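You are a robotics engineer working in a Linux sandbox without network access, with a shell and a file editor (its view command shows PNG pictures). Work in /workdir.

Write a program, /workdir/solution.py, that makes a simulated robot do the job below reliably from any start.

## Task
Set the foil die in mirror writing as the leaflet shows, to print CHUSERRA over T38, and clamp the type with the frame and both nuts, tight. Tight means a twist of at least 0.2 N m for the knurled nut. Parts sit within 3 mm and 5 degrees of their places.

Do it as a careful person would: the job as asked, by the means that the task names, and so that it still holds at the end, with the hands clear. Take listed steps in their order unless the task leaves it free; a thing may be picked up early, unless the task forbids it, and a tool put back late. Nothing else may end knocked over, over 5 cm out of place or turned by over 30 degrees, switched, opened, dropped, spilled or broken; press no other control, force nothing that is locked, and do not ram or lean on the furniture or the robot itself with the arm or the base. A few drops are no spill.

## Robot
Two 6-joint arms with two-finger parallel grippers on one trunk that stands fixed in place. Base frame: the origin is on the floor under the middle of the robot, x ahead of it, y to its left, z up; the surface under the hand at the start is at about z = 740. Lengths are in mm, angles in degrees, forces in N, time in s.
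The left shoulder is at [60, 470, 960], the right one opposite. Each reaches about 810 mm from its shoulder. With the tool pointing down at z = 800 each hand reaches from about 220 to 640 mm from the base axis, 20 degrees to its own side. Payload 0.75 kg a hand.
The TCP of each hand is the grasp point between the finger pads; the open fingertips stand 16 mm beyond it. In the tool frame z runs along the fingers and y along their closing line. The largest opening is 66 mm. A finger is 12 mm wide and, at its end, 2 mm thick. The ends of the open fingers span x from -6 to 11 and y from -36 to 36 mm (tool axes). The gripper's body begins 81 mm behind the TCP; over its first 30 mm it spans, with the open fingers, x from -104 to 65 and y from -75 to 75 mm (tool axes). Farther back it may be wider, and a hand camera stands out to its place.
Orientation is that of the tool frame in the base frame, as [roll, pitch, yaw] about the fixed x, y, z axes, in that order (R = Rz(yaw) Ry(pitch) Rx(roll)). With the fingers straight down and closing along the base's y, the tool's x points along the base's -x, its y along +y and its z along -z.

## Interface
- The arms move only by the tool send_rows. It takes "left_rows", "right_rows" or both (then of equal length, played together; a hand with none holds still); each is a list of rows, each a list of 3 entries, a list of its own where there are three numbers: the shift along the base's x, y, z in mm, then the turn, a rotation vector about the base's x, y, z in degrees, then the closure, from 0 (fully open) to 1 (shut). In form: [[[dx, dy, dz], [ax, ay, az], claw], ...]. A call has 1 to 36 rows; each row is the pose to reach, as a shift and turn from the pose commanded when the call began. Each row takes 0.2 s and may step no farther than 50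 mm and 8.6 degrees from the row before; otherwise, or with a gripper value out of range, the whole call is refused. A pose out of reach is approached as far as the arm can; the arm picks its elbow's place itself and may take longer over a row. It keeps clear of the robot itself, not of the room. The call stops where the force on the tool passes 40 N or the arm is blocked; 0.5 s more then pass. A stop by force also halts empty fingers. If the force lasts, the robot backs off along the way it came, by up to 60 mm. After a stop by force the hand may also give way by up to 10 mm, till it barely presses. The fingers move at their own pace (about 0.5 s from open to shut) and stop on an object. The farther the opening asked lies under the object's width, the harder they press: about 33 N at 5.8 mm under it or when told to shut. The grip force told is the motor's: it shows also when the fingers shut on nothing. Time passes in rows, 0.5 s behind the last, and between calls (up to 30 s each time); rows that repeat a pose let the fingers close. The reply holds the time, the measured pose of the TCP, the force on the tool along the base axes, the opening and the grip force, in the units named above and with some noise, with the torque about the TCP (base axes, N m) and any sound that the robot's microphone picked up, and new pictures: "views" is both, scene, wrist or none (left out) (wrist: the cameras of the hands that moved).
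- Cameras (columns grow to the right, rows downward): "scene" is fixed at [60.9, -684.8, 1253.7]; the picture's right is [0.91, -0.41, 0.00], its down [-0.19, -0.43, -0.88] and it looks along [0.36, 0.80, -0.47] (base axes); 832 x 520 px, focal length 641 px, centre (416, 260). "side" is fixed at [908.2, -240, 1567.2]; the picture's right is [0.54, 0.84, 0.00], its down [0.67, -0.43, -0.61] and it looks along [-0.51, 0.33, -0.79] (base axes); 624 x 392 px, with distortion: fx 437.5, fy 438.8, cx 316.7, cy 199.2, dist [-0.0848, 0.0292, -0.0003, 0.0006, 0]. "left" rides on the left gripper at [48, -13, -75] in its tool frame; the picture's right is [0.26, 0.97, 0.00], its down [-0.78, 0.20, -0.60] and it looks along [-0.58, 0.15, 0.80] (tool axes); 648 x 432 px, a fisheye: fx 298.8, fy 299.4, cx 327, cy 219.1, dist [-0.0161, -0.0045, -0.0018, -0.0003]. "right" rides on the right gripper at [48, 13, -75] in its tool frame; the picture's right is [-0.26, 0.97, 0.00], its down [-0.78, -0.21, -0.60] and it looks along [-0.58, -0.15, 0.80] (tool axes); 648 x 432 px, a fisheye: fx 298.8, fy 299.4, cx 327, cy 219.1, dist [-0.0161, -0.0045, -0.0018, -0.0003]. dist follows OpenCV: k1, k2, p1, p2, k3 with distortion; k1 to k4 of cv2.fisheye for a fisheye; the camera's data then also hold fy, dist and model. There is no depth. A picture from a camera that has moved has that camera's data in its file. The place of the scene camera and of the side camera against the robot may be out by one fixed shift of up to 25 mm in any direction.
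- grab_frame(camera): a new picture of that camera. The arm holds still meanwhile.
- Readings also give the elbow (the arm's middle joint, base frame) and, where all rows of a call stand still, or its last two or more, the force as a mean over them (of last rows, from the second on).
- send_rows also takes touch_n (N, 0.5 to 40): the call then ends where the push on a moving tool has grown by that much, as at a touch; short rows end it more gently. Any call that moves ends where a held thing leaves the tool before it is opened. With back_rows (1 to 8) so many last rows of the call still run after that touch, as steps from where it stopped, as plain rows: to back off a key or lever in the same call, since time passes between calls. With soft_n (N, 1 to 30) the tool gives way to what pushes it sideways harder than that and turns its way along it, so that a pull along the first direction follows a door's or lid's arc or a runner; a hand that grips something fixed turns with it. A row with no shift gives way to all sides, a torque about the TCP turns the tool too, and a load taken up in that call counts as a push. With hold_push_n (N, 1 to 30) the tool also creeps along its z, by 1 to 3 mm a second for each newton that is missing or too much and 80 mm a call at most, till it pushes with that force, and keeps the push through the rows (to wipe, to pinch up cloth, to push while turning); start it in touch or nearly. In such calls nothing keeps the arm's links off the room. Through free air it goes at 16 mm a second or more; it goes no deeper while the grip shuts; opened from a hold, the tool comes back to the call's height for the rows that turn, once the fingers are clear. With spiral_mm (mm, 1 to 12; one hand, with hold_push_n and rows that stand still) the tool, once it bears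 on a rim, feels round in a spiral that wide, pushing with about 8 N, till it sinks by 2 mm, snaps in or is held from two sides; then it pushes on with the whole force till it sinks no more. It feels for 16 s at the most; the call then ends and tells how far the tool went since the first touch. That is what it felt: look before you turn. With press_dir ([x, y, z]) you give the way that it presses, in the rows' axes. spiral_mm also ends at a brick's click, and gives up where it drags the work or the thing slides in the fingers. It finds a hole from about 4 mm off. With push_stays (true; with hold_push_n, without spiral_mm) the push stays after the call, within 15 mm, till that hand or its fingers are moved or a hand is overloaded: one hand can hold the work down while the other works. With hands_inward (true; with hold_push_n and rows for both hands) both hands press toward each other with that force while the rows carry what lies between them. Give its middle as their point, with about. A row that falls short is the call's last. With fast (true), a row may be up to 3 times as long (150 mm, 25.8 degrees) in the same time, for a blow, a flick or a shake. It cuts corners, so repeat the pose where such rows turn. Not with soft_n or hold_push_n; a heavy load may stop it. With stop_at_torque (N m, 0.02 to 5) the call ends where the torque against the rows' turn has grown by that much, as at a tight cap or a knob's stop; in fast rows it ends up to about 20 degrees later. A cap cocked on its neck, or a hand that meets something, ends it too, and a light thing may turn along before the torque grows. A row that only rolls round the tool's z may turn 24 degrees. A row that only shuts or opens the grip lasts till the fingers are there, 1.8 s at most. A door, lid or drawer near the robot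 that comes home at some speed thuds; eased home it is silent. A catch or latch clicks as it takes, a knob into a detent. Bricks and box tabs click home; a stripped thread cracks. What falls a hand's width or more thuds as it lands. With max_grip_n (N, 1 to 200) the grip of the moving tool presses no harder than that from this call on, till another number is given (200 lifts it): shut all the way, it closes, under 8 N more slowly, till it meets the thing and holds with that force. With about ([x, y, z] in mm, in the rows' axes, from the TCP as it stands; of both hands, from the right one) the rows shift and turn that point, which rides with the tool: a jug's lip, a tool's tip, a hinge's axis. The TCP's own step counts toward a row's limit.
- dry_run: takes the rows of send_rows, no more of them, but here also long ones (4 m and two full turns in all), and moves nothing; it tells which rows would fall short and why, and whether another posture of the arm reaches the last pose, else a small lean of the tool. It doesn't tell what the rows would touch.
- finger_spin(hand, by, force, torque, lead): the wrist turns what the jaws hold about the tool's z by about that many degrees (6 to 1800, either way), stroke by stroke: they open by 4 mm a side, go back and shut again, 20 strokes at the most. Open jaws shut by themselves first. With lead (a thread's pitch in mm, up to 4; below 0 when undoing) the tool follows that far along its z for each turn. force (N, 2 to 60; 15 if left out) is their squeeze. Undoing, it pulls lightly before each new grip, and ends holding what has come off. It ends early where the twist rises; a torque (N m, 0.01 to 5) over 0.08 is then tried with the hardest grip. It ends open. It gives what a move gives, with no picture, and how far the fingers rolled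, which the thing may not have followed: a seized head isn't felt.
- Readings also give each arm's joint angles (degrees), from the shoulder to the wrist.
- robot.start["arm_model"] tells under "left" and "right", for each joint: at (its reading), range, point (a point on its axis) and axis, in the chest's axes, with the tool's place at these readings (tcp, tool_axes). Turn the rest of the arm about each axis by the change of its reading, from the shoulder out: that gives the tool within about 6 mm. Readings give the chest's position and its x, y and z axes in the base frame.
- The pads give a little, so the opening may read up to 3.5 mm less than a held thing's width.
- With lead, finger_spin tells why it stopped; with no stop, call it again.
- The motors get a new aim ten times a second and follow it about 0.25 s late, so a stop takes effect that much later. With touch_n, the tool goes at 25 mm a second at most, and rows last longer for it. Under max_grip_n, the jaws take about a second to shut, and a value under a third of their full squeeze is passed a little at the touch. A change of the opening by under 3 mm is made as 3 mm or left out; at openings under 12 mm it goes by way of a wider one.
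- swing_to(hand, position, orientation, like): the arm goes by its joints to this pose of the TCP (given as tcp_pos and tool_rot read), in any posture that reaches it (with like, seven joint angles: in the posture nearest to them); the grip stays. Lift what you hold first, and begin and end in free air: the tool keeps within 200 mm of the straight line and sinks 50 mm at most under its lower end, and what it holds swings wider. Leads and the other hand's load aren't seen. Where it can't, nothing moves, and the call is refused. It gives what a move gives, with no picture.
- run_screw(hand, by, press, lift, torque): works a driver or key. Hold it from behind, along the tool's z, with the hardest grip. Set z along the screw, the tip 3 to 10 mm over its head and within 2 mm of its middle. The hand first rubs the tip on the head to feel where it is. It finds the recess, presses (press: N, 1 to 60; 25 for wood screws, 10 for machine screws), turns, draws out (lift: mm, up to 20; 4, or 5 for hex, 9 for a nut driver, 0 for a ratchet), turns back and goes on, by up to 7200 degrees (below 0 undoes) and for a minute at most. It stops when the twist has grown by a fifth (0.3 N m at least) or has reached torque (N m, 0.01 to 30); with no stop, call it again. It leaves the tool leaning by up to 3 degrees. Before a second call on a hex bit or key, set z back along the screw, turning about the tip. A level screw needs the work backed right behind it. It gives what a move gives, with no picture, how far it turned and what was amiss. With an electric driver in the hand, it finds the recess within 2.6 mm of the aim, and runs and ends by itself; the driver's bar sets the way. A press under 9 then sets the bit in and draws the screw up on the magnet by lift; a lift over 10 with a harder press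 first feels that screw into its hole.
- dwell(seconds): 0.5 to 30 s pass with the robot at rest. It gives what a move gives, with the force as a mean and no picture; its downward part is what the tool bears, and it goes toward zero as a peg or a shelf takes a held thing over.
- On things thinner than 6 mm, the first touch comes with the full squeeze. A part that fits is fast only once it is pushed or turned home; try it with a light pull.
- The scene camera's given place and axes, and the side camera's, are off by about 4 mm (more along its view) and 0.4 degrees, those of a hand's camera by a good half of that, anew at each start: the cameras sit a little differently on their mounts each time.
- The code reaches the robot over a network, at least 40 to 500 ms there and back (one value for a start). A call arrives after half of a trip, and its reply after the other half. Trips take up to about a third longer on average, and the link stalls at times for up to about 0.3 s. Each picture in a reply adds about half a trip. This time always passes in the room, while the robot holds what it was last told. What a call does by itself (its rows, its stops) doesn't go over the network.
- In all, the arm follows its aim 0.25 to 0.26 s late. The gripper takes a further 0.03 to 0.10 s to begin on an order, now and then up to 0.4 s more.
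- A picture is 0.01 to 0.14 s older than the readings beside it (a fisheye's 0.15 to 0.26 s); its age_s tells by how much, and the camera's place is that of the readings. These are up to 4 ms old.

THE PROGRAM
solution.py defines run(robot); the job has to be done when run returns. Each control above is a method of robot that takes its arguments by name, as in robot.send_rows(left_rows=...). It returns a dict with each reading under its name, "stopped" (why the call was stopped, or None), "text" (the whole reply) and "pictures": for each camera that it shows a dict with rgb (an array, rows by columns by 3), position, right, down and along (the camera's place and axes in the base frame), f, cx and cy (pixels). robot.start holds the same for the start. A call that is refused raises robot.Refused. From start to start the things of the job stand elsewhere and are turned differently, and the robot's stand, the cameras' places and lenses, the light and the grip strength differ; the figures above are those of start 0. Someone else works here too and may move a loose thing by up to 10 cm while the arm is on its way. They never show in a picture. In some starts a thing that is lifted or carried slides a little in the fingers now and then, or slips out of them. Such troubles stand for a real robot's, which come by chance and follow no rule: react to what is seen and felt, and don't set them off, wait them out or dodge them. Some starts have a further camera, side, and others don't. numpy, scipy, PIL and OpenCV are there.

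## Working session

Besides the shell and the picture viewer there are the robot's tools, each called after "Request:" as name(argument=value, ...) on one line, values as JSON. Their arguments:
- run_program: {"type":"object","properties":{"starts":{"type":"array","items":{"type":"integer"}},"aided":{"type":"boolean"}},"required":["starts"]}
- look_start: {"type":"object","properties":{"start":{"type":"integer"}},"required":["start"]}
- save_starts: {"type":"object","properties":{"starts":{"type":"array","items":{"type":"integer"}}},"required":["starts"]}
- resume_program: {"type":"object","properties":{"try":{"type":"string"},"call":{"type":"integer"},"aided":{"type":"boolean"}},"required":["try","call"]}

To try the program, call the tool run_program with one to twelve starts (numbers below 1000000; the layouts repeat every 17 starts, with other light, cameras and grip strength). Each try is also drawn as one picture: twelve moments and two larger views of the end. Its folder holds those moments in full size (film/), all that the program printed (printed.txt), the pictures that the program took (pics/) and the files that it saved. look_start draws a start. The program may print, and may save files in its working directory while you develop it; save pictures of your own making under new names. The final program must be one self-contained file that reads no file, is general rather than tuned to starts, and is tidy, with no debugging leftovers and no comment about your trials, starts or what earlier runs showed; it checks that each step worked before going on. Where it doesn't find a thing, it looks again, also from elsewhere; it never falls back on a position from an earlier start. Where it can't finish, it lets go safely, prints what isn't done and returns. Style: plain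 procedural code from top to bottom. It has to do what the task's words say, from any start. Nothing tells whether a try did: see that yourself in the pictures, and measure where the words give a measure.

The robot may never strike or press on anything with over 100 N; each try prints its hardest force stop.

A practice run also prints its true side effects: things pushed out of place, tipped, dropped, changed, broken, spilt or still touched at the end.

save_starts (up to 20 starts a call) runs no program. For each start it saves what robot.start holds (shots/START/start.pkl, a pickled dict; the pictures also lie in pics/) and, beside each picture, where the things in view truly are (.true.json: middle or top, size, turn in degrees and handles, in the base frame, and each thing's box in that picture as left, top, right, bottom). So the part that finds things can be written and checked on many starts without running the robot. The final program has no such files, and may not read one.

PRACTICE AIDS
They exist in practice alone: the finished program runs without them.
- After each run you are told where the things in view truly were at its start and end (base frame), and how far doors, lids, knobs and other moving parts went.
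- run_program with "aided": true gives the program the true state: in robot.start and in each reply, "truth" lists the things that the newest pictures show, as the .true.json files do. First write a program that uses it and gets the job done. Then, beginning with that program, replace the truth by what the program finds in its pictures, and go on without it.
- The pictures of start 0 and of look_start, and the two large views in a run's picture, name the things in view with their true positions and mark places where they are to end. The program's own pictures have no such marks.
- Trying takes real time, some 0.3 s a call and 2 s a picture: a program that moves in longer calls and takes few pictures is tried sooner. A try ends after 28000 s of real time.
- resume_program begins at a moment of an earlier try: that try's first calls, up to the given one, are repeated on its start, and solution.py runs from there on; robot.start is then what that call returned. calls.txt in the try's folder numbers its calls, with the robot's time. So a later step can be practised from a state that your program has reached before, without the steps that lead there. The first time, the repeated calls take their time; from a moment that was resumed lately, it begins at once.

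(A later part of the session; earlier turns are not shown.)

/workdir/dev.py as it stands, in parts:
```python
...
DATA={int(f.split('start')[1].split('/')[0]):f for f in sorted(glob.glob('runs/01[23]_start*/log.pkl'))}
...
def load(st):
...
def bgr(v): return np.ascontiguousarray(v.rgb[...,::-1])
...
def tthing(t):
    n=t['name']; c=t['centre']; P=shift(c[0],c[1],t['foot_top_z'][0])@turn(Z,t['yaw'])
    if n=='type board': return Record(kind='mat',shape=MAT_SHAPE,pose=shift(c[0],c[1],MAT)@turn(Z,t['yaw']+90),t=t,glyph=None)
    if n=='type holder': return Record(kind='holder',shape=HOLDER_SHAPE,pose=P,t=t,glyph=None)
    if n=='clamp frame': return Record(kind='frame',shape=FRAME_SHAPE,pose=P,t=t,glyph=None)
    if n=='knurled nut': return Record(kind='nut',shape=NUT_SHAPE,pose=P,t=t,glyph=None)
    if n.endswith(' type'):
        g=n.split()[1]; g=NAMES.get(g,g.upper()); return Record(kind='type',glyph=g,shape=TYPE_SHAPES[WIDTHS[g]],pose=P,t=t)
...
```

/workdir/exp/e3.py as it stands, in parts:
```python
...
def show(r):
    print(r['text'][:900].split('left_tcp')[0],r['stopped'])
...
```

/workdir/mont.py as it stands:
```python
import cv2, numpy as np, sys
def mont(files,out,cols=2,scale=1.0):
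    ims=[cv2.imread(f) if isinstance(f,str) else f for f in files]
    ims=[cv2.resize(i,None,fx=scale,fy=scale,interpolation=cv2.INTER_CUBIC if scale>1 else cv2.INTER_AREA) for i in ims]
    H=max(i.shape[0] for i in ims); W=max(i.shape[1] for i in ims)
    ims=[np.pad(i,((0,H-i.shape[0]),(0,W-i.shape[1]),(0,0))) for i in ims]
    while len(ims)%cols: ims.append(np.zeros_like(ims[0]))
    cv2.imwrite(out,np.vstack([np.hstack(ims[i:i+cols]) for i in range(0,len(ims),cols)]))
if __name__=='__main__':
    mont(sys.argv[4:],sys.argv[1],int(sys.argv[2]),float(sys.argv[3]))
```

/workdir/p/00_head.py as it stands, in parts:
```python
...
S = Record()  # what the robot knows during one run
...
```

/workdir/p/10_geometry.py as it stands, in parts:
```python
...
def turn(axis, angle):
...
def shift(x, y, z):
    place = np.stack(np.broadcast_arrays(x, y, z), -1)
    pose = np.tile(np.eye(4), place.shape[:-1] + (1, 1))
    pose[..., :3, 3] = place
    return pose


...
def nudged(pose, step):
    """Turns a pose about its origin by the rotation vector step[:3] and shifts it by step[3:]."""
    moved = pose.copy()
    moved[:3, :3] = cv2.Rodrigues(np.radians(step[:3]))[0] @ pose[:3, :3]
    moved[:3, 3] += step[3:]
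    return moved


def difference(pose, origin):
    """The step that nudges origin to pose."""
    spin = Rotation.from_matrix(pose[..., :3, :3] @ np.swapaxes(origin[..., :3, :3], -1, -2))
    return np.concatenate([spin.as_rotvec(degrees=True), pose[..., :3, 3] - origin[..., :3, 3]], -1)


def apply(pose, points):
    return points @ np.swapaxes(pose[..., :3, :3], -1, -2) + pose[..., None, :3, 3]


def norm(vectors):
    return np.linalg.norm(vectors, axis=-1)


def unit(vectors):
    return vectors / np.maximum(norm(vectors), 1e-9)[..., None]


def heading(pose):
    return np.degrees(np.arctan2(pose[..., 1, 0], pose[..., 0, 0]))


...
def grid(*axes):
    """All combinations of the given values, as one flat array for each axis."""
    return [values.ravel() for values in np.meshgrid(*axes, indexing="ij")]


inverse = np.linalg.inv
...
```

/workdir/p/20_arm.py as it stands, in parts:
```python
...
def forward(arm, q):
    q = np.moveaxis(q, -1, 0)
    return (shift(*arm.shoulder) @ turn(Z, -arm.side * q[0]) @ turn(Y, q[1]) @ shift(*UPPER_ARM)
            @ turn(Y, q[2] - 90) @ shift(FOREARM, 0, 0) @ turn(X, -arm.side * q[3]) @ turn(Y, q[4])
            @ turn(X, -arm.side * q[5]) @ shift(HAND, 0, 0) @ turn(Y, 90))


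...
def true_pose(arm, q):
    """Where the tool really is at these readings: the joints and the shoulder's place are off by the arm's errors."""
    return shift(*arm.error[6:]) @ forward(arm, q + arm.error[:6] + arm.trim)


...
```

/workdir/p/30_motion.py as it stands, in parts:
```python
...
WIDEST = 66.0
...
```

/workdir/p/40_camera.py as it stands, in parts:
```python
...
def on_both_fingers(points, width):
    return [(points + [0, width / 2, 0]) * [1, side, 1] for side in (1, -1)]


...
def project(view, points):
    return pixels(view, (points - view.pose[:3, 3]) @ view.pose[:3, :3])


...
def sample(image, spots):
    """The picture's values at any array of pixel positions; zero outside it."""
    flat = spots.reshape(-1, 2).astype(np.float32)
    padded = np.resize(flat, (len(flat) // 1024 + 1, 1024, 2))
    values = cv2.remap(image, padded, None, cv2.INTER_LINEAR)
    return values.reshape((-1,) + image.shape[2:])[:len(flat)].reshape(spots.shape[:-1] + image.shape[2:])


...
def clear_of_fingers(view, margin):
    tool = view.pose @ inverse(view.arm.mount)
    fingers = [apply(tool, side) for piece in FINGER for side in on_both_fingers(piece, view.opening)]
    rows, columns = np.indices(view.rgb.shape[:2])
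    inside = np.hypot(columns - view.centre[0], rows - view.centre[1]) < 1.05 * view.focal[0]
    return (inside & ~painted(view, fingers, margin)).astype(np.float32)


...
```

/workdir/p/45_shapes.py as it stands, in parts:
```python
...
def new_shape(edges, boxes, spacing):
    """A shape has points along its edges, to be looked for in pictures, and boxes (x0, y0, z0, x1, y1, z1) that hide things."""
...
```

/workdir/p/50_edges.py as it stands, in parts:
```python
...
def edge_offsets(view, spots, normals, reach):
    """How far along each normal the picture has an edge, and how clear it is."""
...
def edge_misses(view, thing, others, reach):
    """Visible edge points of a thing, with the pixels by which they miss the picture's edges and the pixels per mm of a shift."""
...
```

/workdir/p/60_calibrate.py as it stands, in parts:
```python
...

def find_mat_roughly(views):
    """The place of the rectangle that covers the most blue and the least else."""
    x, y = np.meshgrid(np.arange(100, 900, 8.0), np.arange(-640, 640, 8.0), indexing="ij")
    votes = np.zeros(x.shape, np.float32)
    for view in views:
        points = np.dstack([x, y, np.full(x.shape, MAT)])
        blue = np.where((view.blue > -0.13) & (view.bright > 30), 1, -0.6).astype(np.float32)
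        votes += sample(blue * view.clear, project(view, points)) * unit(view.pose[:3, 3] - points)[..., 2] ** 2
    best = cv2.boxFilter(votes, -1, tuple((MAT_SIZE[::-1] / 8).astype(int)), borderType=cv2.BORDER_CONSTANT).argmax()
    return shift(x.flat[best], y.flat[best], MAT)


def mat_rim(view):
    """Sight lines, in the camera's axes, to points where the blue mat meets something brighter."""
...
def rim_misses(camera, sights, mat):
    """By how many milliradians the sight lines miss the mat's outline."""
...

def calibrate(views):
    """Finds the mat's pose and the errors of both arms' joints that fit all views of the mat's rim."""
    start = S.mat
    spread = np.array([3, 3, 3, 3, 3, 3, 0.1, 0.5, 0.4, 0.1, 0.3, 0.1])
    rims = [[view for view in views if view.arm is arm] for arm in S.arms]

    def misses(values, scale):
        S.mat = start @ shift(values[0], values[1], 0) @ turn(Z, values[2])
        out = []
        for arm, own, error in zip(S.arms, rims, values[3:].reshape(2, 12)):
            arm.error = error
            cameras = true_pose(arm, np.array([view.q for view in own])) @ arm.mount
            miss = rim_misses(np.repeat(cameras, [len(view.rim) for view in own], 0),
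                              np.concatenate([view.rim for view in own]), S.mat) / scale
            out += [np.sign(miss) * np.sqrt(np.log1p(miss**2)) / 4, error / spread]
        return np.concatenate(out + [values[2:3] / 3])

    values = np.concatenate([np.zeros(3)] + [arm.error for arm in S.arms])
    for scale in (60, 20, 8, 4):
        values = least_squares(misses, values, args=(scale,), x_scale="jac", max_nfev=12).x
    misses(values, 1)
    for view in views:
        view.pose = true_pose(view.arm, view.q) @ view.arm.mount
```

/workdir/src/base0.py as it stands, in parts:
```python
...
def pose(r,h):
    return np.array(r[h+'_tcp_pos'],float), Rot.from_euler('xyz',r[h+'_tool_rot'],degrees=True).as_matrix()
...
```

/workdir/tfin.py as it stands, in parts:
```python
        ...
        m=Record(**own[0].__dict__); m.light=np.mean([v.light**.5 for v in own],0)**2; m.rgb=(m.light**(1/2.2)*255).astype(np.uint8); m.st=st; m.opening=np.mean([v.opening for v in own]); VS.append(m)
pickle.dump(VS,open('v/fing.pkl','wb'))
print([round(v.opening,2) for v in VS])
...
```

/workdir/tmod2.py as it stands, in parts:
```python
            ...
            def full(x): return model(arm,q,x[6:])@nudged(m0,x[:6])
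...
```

View /workdir/v/a.png

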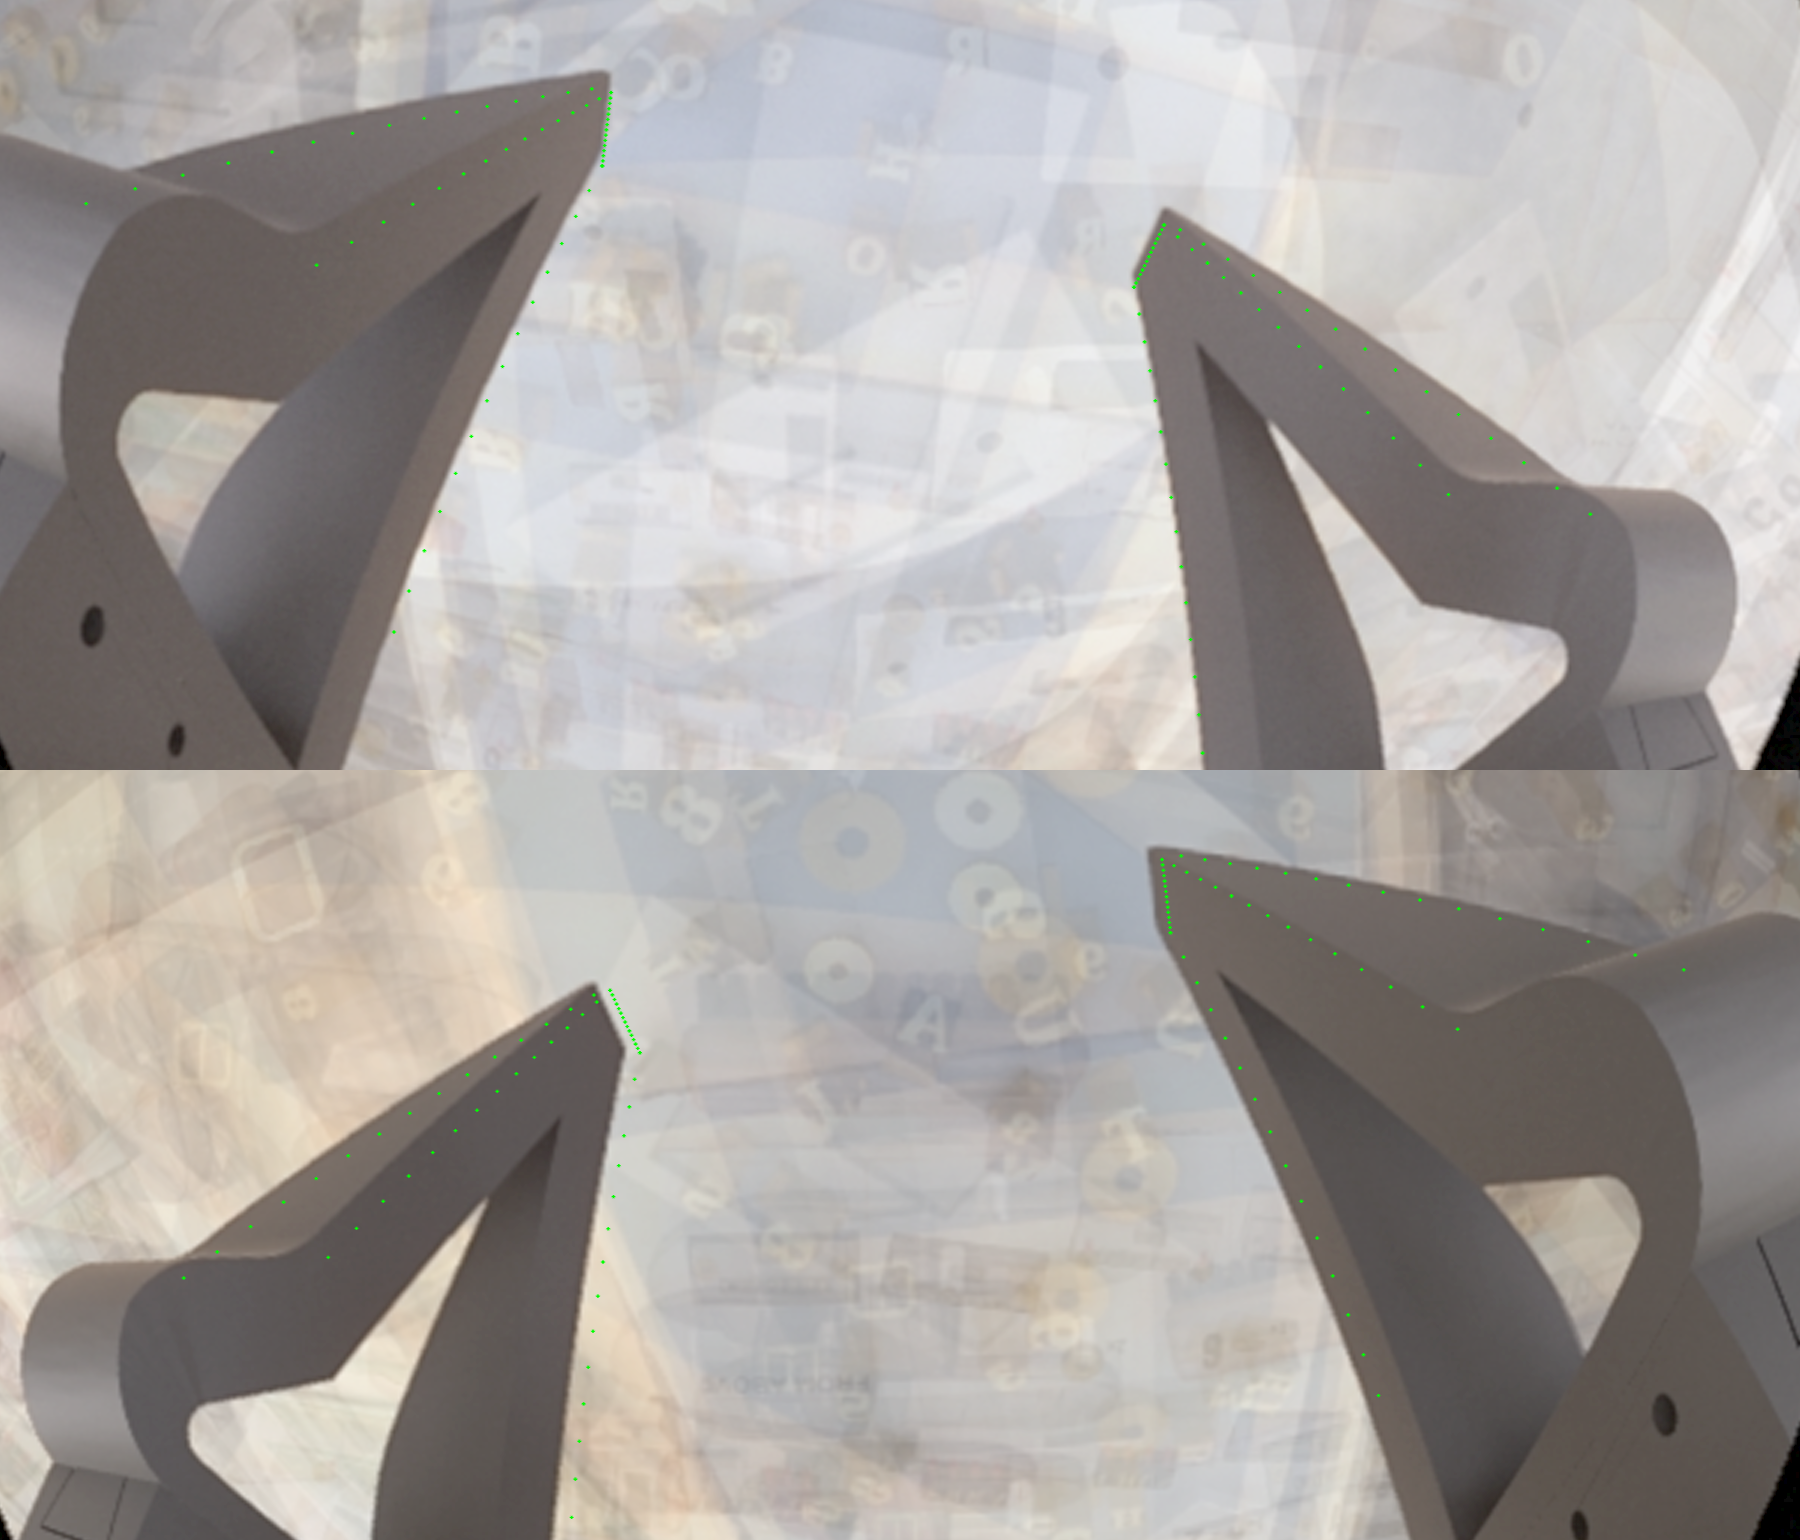

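```bash
cd /workdir; cat > tfin2.py <<'E'
from dev import *
VS=pickle.load(open('v/fing.pkl','rb'))
def edges(p):
    return np.array([[(p[0],.2,16.4),(p[1],.2,16.4)],[(p[2],p[3],16.4),(p[4],p[5],-24)],[(p[1],.2,16.4),(p[6],p[7],-37)]])
p0=np.array([6,-3.4,6,2.5,14.3,20.3,-22,5.5]); p=p0.copy()
sh=[np.linspace(.2,.8,8),np.linspace(.06,.95,30),np.linspace(.04,.95,30)]
def pts(p):
    E=edges(p); P=np.concatenate([e[0]+(e[1]-e[0])*s[:,None] for e,s in zip(E,sh)]); T=np.concatenate([np.tile(unit(e[1]-e[0]),(len(s),1)) for e,s in zip(E,sh)])
    return np.concatenate(on_both_fingers(P,66)),np.concatenate([T,T*[1,-1,1]])
M0=[v.pose.copy() for v in VS]; x=np.zeros((len(VS),6))
for reach in (12,8,4,2,2):
    P,T=pts(p); ME=[]
    for v,m,xx in zip(VS,M0,x):
        v.pose=nudged(m,xx); s=project(v,P); a=unit(project(v,P+T*.1)-s); n=a[:,::-1]*[-1,1]; o,w=edge_offsets(v,s,n,reach); ME.append((s+n*o[:,None],n,w))
    def f(y):
        P,_=pts(y[:8]); out=[(y[:8]-p0)*.3]
        for v,m,xx,(s,n,w) in zip(VS,M0,y[8:].reshape(-1,6),ME):
            v.pose=nudged(m,xx); out+=[((project(v,P)-s)*n).sum(1)*w,xx/[.2,.2,.2,2.5,2.5,2.5]]
        return np.concatenate(out)
    r=least_squares(f,np.r_[p,x.ravel()],loss='cauchy',f_scale=max(reach/4,.7),max_nfev=8); p=r.x[:8]; x=r.x[8:].reshape(-1,6); print(reach,p,np.median(abs(r.fun)))
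print(x.mean(0),x.std(0)); R=r.fun[8:].reshape(len(VS),-1); print(R.mean(0)[:136:3])
pickle.dump({(v.st,v.arm.name):xx for v,xx in zip(VS,x)},open('v/mounts.pkl','wb'))
for v,xx in list(zip(VS,x))[:14]: print(v.st,v.arm.name,xx)
E
python3 tfin2.py
```

```text
12 [  6.    -2.4    7.39   2.94  15.26  20.69 -21.76   5.5 ] 0.6734448040700178
8 [  5.98  -2.56   7.26   3.35  15.41  20.7  -21.11   5.2 ] 0.1957170204407927
4 [  5.98  -2.54   7.29   3.36  15.49  20.56 -21.25   5.28] 0.12158930518899269
2 [  5.98  -2.42   7.4    3.26  15.7   20.07 -21.35   5.42] 0.0863369008352156
2 [  6.21  -2.28   7.6    3.07  15.93  19.57 -21.03   5.28] 0.07831954651043246
[-0.04 -0.    0.05 -0.19  0.22 -0.72] [0.16 0.17 0.47 1.76 1.28 2.02]
[ 0.06  0.01 -0.01 -0.03 -0.1  -0.08 -0.    0.01  0.    0.01  0.01 -0.04  0.02 -0.02 -0.03  0.01 -0.01  0.02  0.01 -0.02  0.02 -0.04  0.05 -0.09 -0.04  0.14 -0.03 -0.02
  0.03 -0.02 -0.    0.04  0.05  0.   -0.    0.01 -0.01 -0.04  0.03  0.01 -0.03  0.02  0.    0.05  0.05  0.05]
1 left [-0.    0.03 -0.02  0.17  0.38 -1.53]
1 right [-0.06  0.25 -0.08  0.09  1.45 -0.89]
2 left [-0.08 -0.04 -0.12  4.4  -0.61 -1.3 ]
2 right [ 0.14 -0.47  1.34 -2.07  0.85 -1.5 ]
0 left [-0.04  0.03 -0.26  1.41  1.06  3.01]
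0 right [-0.   -0.05  1.17 -1.68 -0.5   0.43]
11 left [-0.1  -0.26  0.25 -1.13  2.09  0.04]
11 right [ 0.01  0.   -0.52 -0.85 -0.64 -0.19]
12 left [-0.03  0.04 -0.19  0.39  0.06 -2.6 ]
12 right [-0.09  0.09  0.02  0.53  2.25 -3.18]
14 left [ 0.24  0.03  0.06 -1.82 -0.92  1.82]
14 right [-0.06 -0.05  0.02 -3.36 -0.39  1.31]
15 left [0.14 0.31 0.1  0.3  0.35 1.9 ]
15 right [-0.14  0.08 -0.05 -1.8   0.42 -0.13]
```

```bash
cd /workdir; python3 - <<'E'
s=open('tfin2.py').read()
s=s.replace("for reach in (12,8,4,2,2):","""p=np.array([6.2,-2.3,7.6,3.07,15.9,19.6,-21,5.3]); P,T=pts(p); G=np.stack(grid(*[np.arange(-8,8.1,1.)]*3),1)
for v,xx in zip(VS,x):
    s=project(v,P); n=unit(project(v,P+T*.1)-s)[:,::-1]*[-1,1]; s=project(v,P[None]-G[:,None]); b=v.light.mean(-1)**.5
    xx[3:]=G[np.abs(sample(b,s+2*n)-sample(b,s-2*n)).sum(1).argmax()]
for reach in (4,2,2,2):""")
s=s[:s.index("for v,xx in list")]+"""
from tmod2 import *
D=[]
for v,xx in zip(VS,x):
    C=pickle.load(open(f'v/cam{v.st}.pkl','rb'))[0]; arm=[a for a in S.arms if a.name==v.arm.name][0]
    own=[c for c in C if c[0]==arm.name and c[3]>.56 and c[6]>0]
    if len(own)<10: continue
    q=np.array([c[1] for c in own]); P=np.array([c[2] for c in own]); m0=own[0][4]
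    W=np.array([np.linalg.cholesky(inverse(inverse(c[5]*.1+np.eye(6)*1e-4)+np.diag([.05]*3+[.2]*3)**2)).T for c in own])
    sp=np.r_[.25,.25,.1,2.5,2.5,2.5,1,.4,.4,3,2,3,5,3,3]
    def f(x): return np.r_[np.einsum('nij,nj->ni',W,difference(shift(*(x*sp)[12:])@forward(arm,q+(x*sp)[6:12])@nudged(m0,(x*sp)[:6]),P)).ravel(),x]
    y=least_squares(f,np.zeros(15),loss='soft_l1',f_scale=2).x*sp; D.append(y[:6]-xx)
D=np.array(D); print('BA-fingers',np.median(D,0),D.std(0))
"""
open('tfin2.py','w').write(s)
E
python3 tfin2.py
```

```text
4 [  6.03  -2.13   7.6    3.31  15.76  20.32 -21.28   5.49] 0.10392085713292473
2 [  6.03  -2.14   7.64   3.31  15.84  20.18 -21.33   5.49] 0.07775001125204364
2 [  6.03  -2.37   7.46   3.18  15.77  19.76 -21.3    5.38] 0.07669129768031531
2 [  5.99  -2.37   7.46   3.18  15.78  19.73 -21.3    5.38] 0.07581974239363928
[-0.06  0.01 -0.02 -0.79  0.19  0.07] [0.14 0.15 0.17 2.39 1.33 2.88]
[ 0.01 -0.05 -0.04 -0.02 -0.08 -0.02 -0.01 -0.01  0.02  0.   -0.01 -0.03  0.01 -0.02 -0.02  0.03 -0.02  0.02  0.01 -0.01  0.    0.05  0.01 -0.06 -0.04  0.05  0.    0.01
  0.02 -0.01 -0.   -0.03  0.02 -0.01 -0.    0.01 -0.04 -0.04  0.02  0.02  0.02  0.02 -0.    0.01  0.01  0.03]
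BA-fingers [ 0.04 -0.05  0.04  0.5   0.31  0.23] [0.06 0.07 0.18 0.15 0.16 0.56]
```

```bash
cd /workdir; python3 - <<'E'
s=open('p/60_calibrate.py').read()
a=s.index('def calibrate(')
s=s[:a]+'''def set_errors(values):
    for arm, own in zip(S.arms, values.reshape(2, -1) @ ERROR_MODES):
        arm.error = own[:9]
        arm.mount = nudged(shift(0, 0, 16), np.r_[own[9:], 0, 0, 0, 0]) @ shift(0, 0, -16) @ arm.plain_mount


def cameras(views):
    return np.concatenate([true_pose(arm, np.array([view.q for view in views if view.arm is arm])) @ arm.mount for arm in S.arms])


def calibrate_roughly(views):
    """Finds the mat's pose and the arms' errors from the mat's rim. The views come sorted by arm."""
    start, rims = S.mat.pose, [mat_rim(view) for view in views]

    def misses(values, scale):
        S.mat.pose = start @ shift(values[0], values[1], 0) @ turn(Z, values[2])
        set_errors(values[3:])
        miss = rim_misses(np.repeat(cameras(views), [len(rim) for rim in rims], 0), np.concatenate(rims), S.mat.pose) / scale
        return np.r_[np.sign(miss) * np.sqrt(np.log1p(miss**2)) / 2, values[2] / 3, values[3:]]

    values = np.zeros(3 + 2 * len(ERROR_MODES))
    for scale in (60, 20, 8, 4):
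        values = least_squares(misses, values, args=(scale,), x_scale="jac", max_nfev=12).x
    misses(values, 1)
    S.errors = values[3:]


def calibrate(views, things):
    """Refines the arms' errors together with the places of the things that the views show."""
    count = len(S.errors)
    for reach in (4, 3, 2, 2):
        trials = []
        for values in S.errors + np.r_[np.eye(count) / 100, np.zeros((1, count))]:
            set_errors(values)
            trials.append(cameras(views))
        effects = np.array([difference(trial, trials[-1]) * 100 for trial in trials[:-1]])
        normal = np.diag(np.r_[np.ones(count), np.full(3 * len(things), 0.02)])
        pull = np.r_[-S.errors, np.zeros(3 * len(things))]
        for view, pose, effect in zip(views, trials[-1], effects.swapaxes(0, 1)):
            view.pose, rows = pose, []
            for index, thing in enumerate(things):
                points, misses, slopes, weights = edge_misses(view, thing, near(thing, 120), reach)
                row = np.zeros((len(points), len(pull) + 2))
                row[:, :count] = -np.c_[np.radians(np.cross(points - pose[:3, 3], slopes)), slopes] @ effect.T
                row[:, count + 3 * index:][:, :3] = np.c_[np.radians(np.cross(points - thing.pose[:3, 3], slopes))[:, 2], slopes[:, :2]]
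                row[:, -2:] = np.c_[misses, weights / (1 + (misses * 3 / reach) ** 2) / reach**2]
                rows.append(row)
            slopes, misses, trust = np.split(np.concatenate(rows), [-2, -1], 1)
            normal += slopes.T @ (slopes * trust)
            pull += (slopes * trust * misses).sum(0)
        step = np.linalg.solve(normal, pull)
        S.errors = S.errors + step[:count]
        for thing, (spin, x, y) in zip(things, step[count:].reshape(-1, 3)):
            thing.pose = nudged(thing.pose, np.array([0, 0, spin, x, y, 0]))
    set_errors(S.errors)
    for view, pose in zip(views, cameras(views)):
        view.pose = pose


def fit_mount(arm, views):
    """Finds how the camera sits on the hand, from the open fingers' outline in the mean of many pictures."""
    view = Record(**vars(views[0]))
    view.pose, view.clear = arm.mount, np.ones_like(view.clear)
    view.light = np.mean([np.sqrt(one.light) for one in views], 0) ** 2
    shape = new_shape(on_both_fingers(FINGER_EDGES, WIDEST), [], 1.5)
    spots = project(view, shape.points)
    normals = unit(project(view, shape.points + shape.along) - spots)[:, ::-1] * [-2, 2]
    shifts = np.stack(grid(*[np.arange(-9, 9.1)] * 3), 1)
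    spots, shade = project(view, shape.points + shifts[:, None]), np.sqrt(view.light.mean(-1))
    best = np.abs(sample(shade, spots + normals) - sample(shade, spots - normals)).sum(1).argmax()
    fingers = Record(shape=shape, pose=shift(*shifts[best]))
    motion, _ = fit([view], [fingers], [0.1, 0.1, 0.1, 2, 2, 2], (4, 2, 2), pivot=arm.mount[:3, 3])
    arm.mount = arm.plain_mount = inverse(motion @ fingers.pose) @ arm.mount


'''
s=s.replace('''def find_mat_roughly''','''# The ways in which an arm may be off, each at its likely size: six joints, the shoulder's place, two tilts of the camera.
ERROR_MODES = np.diag([0.35, 0.25, 0.3, 2.5, 1.5, 2.5, 2, 1.6, 1.6, 0.15, 0.15])
ERROR_MODES[3, 0], ERROR_MODES[4, 6] = -0.75, 5.5
FINGER_EDGES = np.array([[(6.5, 0.2, 16.4), (-1.9, 0.2, 16.4)], [(8, 3.2, 16.4), (16.3, 19.7, -24)], [(-1.9, 0.2, 16.4), (-20.8, 5.4, -37)]])


def near(thing, distance):
    return [other for other in S.things if other is not thing and norm(other.pose[:3, 3] - thing.pose[:3, 3]) < distance]


def find_mat_roughly''')
open('p/60_calibrate.py','w').write(s)
E
cat >> dev.py <<'E'
def setup(st,fine=True):
    V=load(st); C=sorted([v for v in V if v.phase<3],key=lambda v:v.arm.name); S.things=[]
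    for arm in S.arms: fit_mount(arm,[v for v in C if v.arm is arm])
    for v in V: v.pose=true_pose(v.arm,v.q)@v.arm.mount; v.clear=clear_of_fingers(v,4)
    S.mat=Record(shape=MAT_SHAPE,pose=find_mat_roughly(V[:4]),kind='mat'); calibrate_roughly(C)
    if fine: calibrate(C,[S.mat])
    for v in V: v.pose=true_pose(v.arm,v.q)@v.arm.mount
    return V,C
def camerr(st,V):
    K,A=pickle.load(open(f'v/cam{st}.pkl','rb')); G=S.mat.pose@inverse([a[1] for a in A if a[0]['name']=='type board'][0])
    return G,np.array([difference(true_pose(v.arm,v.q)@shift(0,0,40),G@k[2]@inverse(v.arm.mount)@shift(0,0,40)) for v,k in zip(V,K) if k[3]>.6 and k[6]==3])
E
cat > tcal.py <<'E'
from dev import *
for st in map(int,sys.argv[1:]):
    t=time.time(); V,C=setup(st,False); G,d=camerr(st,V); calibrate(C,[S.mat]); G,e=camerr(st,V)
    print(st,'t%.1f'%(time.time()-t),(G@[450,0,748,1])[:2]-[450,0],'%.2f'%heading(G),len(d),'rough',np.median(abs(d),0)[3:],'fine',np.median(e,0),np.percentile(abs(e),80,0)[3:],flush=True)
E
export OMP_NUM_THREADS=1 OPENBLAS_NUM_THREADS=1; python3 tcal.py 0 1 2 3 4 5 6 & python3 tcal.py 7 8 9 11 12 14 15; wait
```

```text
0 t2.4 [-0.26  0.16] -0.09 12 rough [2.   0.8  3.88] fine [-0.04 -0.14  0.06 -0.6   0.26 -0.22] [1.09 0.53 1.12]
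7 t2.7 [-0.54  1.55] -0.03 9 rough [2.08 2.28 3.83] fine [-0.08  0.12  0.07 -0.11  0.3   0.48] [0.36 0.46 0.63]
1 t2.3 [-1.29 -2.45] -0.27 15 rough [1.67 0.24 2.32] fine [-0.14  0.12  0.06  0.88 -0.33  0.21] [1.6  0.9  0.64]
8 t2.6 [1.51 0.06] -0.06 16 rough [1.05 1.53 3.85] fine [ 0.4  -0.11  0.13  0.16 -0.6  -0.59] [0.72 1.19 1.14]
2 t1.7 [-1.33 -1.94] -0.08 14 rough [1.2  0.27 2.39] fine [ 0.14  0.26 -0.06  0.88 -0.06  0.08] [1.14 0.92 0.54]
9 t2.0 [-0.17 -0.65] -0.02 14 rough [1.69 0.92 2.16] fine [ 0.07  0.11 -0.01  0.15 -0.34  0.33] [0.49 0.61 0.95]
3 t2.1 [0.75 0.09] 0.08 13 rough [0.51 0.82 3.8 ] fine [-0.08 -0.38 -0.04 -0.63 -0.2  -0.07] [0.93 0.51 0.89]
11 t1.9 [ 1.27 -0.26] -0.06 16 rough [0.41 0.91 2.16] fine [-0.24 -0.19 -0.04 -0.83  0.17  0.4 ] [1.04 0.63 0.71]
4 t2.0 [ 0.01 -1.21] -0.08 14 rough [1.21 1.55 3.45] fine [ 0.06 -0.12  0.   -0.75 -0.04 -0.03] [1.   0.52 0.55]
12 t2.1 [0.97 1.87] 0.01 16 rough [1.33 0.58 2.82] fine [ 0.01 -0.14  0.05 -0.49  0.01  0.1 ] [0.89 0.28 0.52]
5 t2.0 [-0.71 -0.84] -0.05 15 rough [1.37 1.03 3.18] fine [ 0.08 -0.08  0.01 -0.31 -0.55 -0.01] [0.5  1.33 0.45]
14 t1.9 [-0.75 -1.25] -0.08 18 rough [0.69 1.51 3.31] fine [-0.03 -0.06  0.04 -0.62  0.03  0.09] [0.93 0.62 0.62]
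6 t2.0 [0.76 0.31] -0.01 15 rough [2.03 1.23 4.04] fine [-0.07 -0.23  0.04 -0.49  0.11 -0.37] [0.79 0.35 0.65]
15 t1.9 [ 0.02 -0.27] 0.06 15 rough [2.35 0.54 3.14] fine [-0.05  0.13 -0.    0.02  0.12  0.35] [0.28 0.33 0.71]
```

```bash
cd /workdir; cat > t.py <<'E'
from dev import *
ims=[]
for st,i in ((2,7),(14,17),(9,15),(15,9)):
    v=load(st)[i]; s=cv2.GaussianBlur(v.rgb.astype(np.float32),(0,0),.8); r,g,b=np.moveaxis(np.log(s+6),-1,0)
    def show(a,lo,hi): return cv2.applyColorMap((np.clip((a-lo)/(hi-lo),0,1)*255).astype(np.uint8),cv2.COLORMAP_JET)
    ims+=[x[:330,60:590] for x in (bgr(v),show(v.yellow,-.1,.5),show(-v.blue,-.2,1.6))]
mont.mont(ims,'v/a.png',3,1.1)
E
python3 t.py
```

```text
(no output)
```

View /workdir/v/a.png

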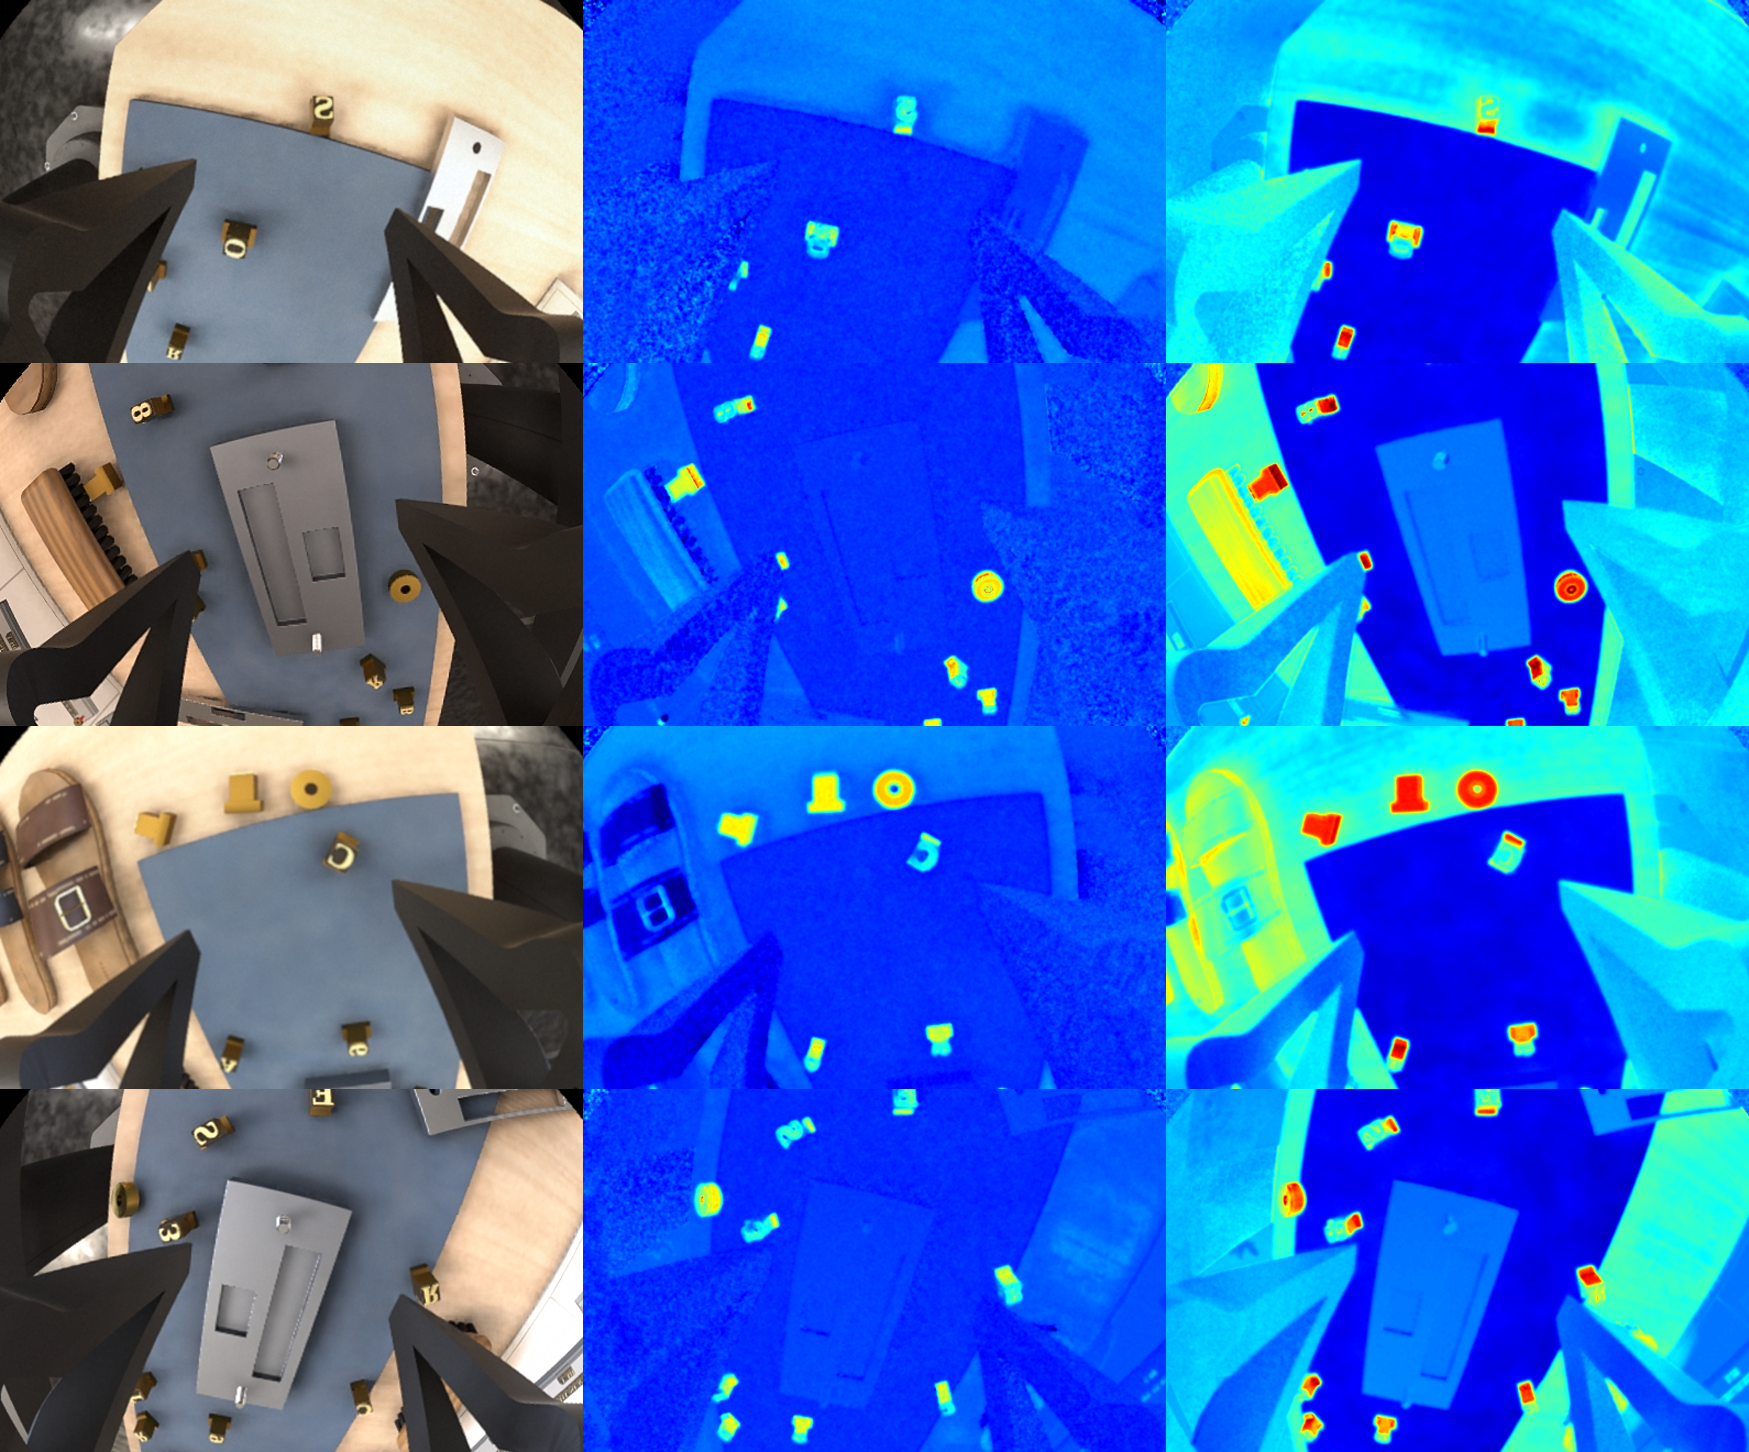

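```bash
cd /workdir; cat > tgl.py <<'E'
from dev import *
yy,xx=np.meshgrid(-np.arange(-48,48)/4-.125,np.arange(-48,48)/4+.125,indexing='ij'); PL=np.dstack([xx,yy,xx*0+28])
OUT={}
for st in DATA:
    V=load(st); K,A=pickle.load(open(f'v/cam{st}.pkl','rb'))
    for i,(v,k) in enumerate(zip(V,K)):
        v.pose=k[2]
        if k[3]<.55: continue
        for t,pose,span in A:
            x=tthing(t)
            if x.kind!='type' or t['tilt'] or not span[0]<=i<=span[1]: continue
            d=v.pose[:3,3]-(pose@[0,0,28,1])[:3]
            if norm(d)>165 or unit(d)[2]<.75: continue
            s=project(v,apply(pose,PL))
            if sample(v.clear,s).min()<.99: continue
            OUT.setdefault(x.glyph,[]).append((st,norm(d),sample(v.rgb,s)))
pickle.dump(OUT,open('v/glyphs.pkl','wb')); print({g:len(o) for g,o in OUT.items()})
rows=[]
for g in WIDTHS:
    o=OUT[g][::max(1,len(OUT[g])//7)][:7]; rows+=[np.hstack([x[2][...,::-1] for x in o]+[np.zeros((96,96,3),np.uint8)]*(7-len(o))+[np.mean([x[2][...,::-1] for x in OUT[g]],0).astype(np.uint8)])]
mont.mont(rows,'v/a.png',2,1)
E
python3 tgl.py
```

```text
{'R': 27, 'H': 14, 'O': 21, 'E': 21, 'B': 23, '3': 19, 'C': 16, 'U': 20, 'T': 18, '8': 18, '6': 20, 'A': 13, 'S': 14}
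```

View /workdir/v/a.png

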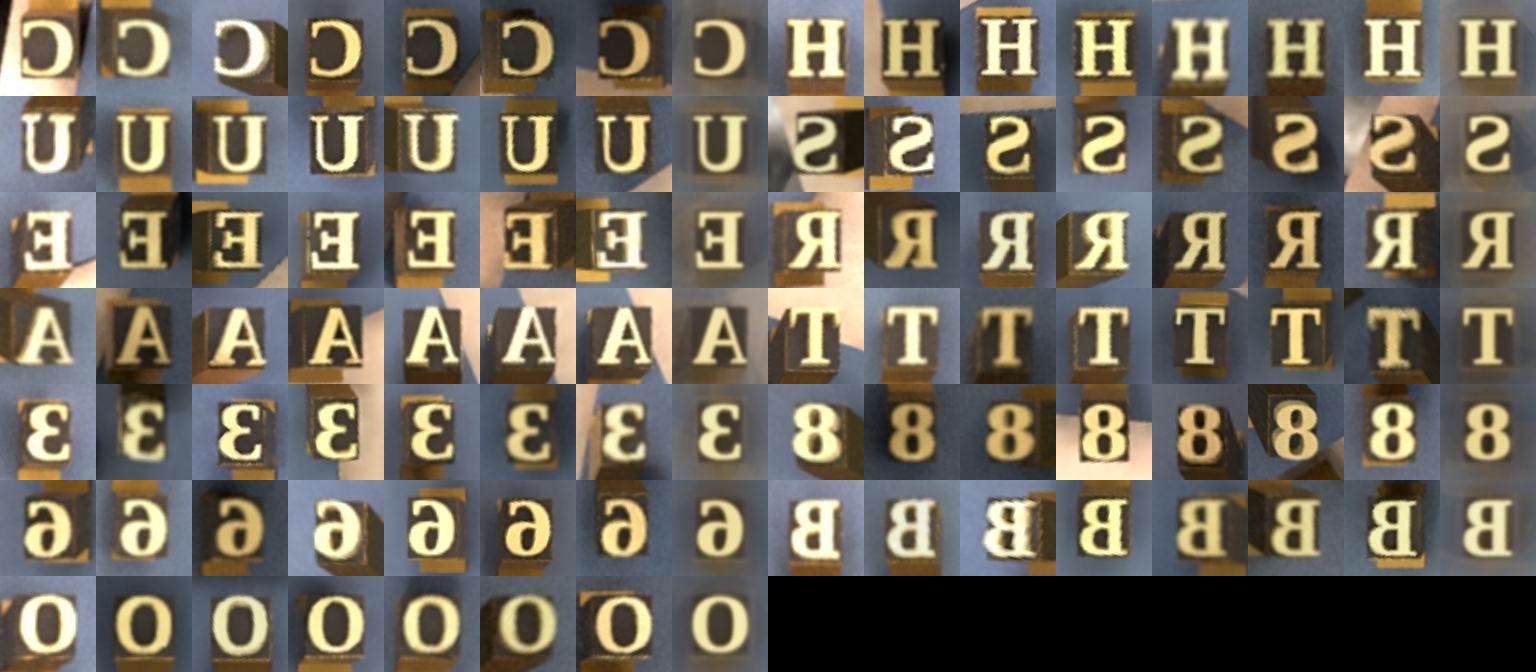

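```bash
cd /workdir; cat > tgl2.py <<'E'
from dev import *
OUT=pickle.load(open('v/glyphs.pkl','rb')); TM={}
def grey(im): return im.astype(np.float32)@np.float32([.5,.5,0])
for g,w in WIDTHS.items():
    L=[grey(o[2]) for o in OUT[g]]; mask=np.zeros((96,96),np.uint8); mask[17:79,48-2*w+1:48+2*w-1]=1; M=np.median([x/np.percentile(x[mask>0],92) for x in L],0).astype(np.float32)
    for it in range(3):
        AL=[];CC=[];WW=[]
        for x in L:
            W=np.eye(2,3,dtype=np.float32)
            try: cc,W=cv2.findTransformECC(x,M,W,cv2.MOTION_EUCLIDEAN,(3,40,1e-5),mask,3)
            except cv2.error: continue
            y=cv2.warpAffine(x,W,(96,96),flags=cv2.INTER_CUBIC,borderMode=cv2.BORDER_REPLICATE); lo,hi=np.percentile(y[mask>0],[10,93]); AL.append((y-lo)/(hi-lo)); CC.append(cc); WW.append(W@[47.5,47.5,1]-47.5)
        k=np.argsort(CC)[len(CC)//4:]; M=np.mean([AL[i] for i in k],0).astype(np.float32); d=np.median(WW,0)
        M=cv2.warpAffine(M,np.float32([[1,0,-d[0]],[0,1,-d[1]]]),(96,96),flags=cv2.INTER_CUBIC,borderMode=cv2.BORDER_REPLICATE)
    TM[g]=M
pickle.dump(TM,open('v/tm.pkl','wb'))
mont.mont([cv2.resize(np.repeat((np.clip(m,0,1)*255).astype(np.uint8)[...,None],3,2),None,fx=2,fy=2) for m in TM.values()],'v/a.png',7,1)
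for res in (4,1):
    T={}
    for g,w in WIDTHS.items():
        m=TM[g][16:80,48-2*w:48+2*w]
        if res==1:
            m=cv2.resize(m,(w,16),interpolation=cv2.INTER_AREA); m=np.round(np.clip(m,0,1)*9).astype(np.float32); m=cv2.resize(m,(4*w,64),interpolation=cv2.INTER_CUBIC)
        T[g,0]=m[2:-2,2:-2].copy(); T[g,1]=m[::-1,::-1][2:-2,2:-2].copy()
    for g in WIDTHS:
        R=[]
        for o in OUT[g]:
            x=grey(o[2]); rot=[cv2.warpAffine(x,cv2.getRotationMatrix2D((47.5,47.5),a,1),(96,96))[8:-8,8:-8] for a in(-3,-1.5,0,1.5,3)]
            sc={k:max(cv2.matchTemplate(r,t,cv2.TM_CCOEFF_NORMED).max() for r in rot) for k,t in T.items()}
            R.append((sc[g,0],sc[g,0]-sc[g,1],sc[g,0]-max(v for k,v in sc.items() if k[0]!=g)))
        R=np.array(R); print(res,g,'med',np.median(R,0).round(3).tolist(),'min',R.min(0).round(3).tolist(),(R[:,1]<0).sum())
E
python3 tgl2.py | sed 's/0000[0-9]*//g; s/9999[0-9]*/9/g'
```

```text
4 C med [0.985, 0.4449, 0.252] min [0.953, 0.293, 0.192] 0
4 H med [0.984, 0.0109, 0.2639] min [0.8149, 0.006, 0.089] 0
4 U med [0.986, 0.508, 0.1669] min [0.9549, 0.4629, 0.1449] 0
4 S med [0.981, 0.15, 0.3479] min [0.9029, 0.097, 0.2969] 0
4 E med [0.9739, 0.46, 0.2339] min [0.9279, 0.388, 0.172] 0
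4 R med [0.984, 0.3319, 0.23] min [0.8989, 0.2189, 0.104] 0
4 A med [0.9789, 0.5189, 0.3919] min [0.9459, 0.439, 0.3269] 0
4 T med [0.985, 0.305, 0.2639] min [0.9269, 0.279, 0.2319] 0
4 3 med [0.98, 0.437, 0.2479] min [0.933, 0.386, 0.192] 0
4 8 med [0.9779, 0.111, 0.093] min [0.948, 0.0879, 0.07] 0
4 6 med [0.985, 0.4729, 0.2249] min [0.935, 0.4169, 0.189] 0
4 B med [0.9779, 0.2739, 0.096] min [0.9369, 0.2419, 0.0579] 0
4 O med [0.984, 0.0049, 0.1949] min [0.919, -0.006, 0.1529] 2
1 C med [0.9739, 0.458, 0.2469] min [0.958, 0.287, 0.192] 0
1 H med [0.971, 0.0089, 0.2469] min [0.8029, 0.006, 0.067] 0
1 U med [0.975, 0.4909, 0.1509] min [0.9559, 0.456, 0.125] 0
1 S med [0.9649, 0.1369, 0.3379] min [0.9179, 0.1, 0.28] 0
1 E med [0.961, 0.428, 0.2189] min [0.919, 0.3569, 0.1589] 0
1 R med [0.972, 0.3129, 0.215] min [0.9049, 0.222, 0.111] 0
1 A med [0.97, 0.5, 0.365] min [0.9369, 0.4269, 0.2989] 0
1 T med [0.9769, 0.303, 0.2489] min [0.9259, 0.279, 0.224] 0
1 3 med [0.9769, 0.4129, 0.2189] min [0.9319, 0.351, 0.1679] 0
1 8 med [0.971, 0.104, 0.081] min [0.9409, 0.082, 0.063] 0
1 6 med [0.9739, 0.46, 0.2269] min [0.9459, 0.412, 0.1979] 0
1 B med [0.967, 0.2579, 0.0939] min [0.929, 0.2269, 0.0619] 0
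1 O med [0.9789, 0.004, 0.184] min [0.9219, -0.007, 0.1439] 3
```

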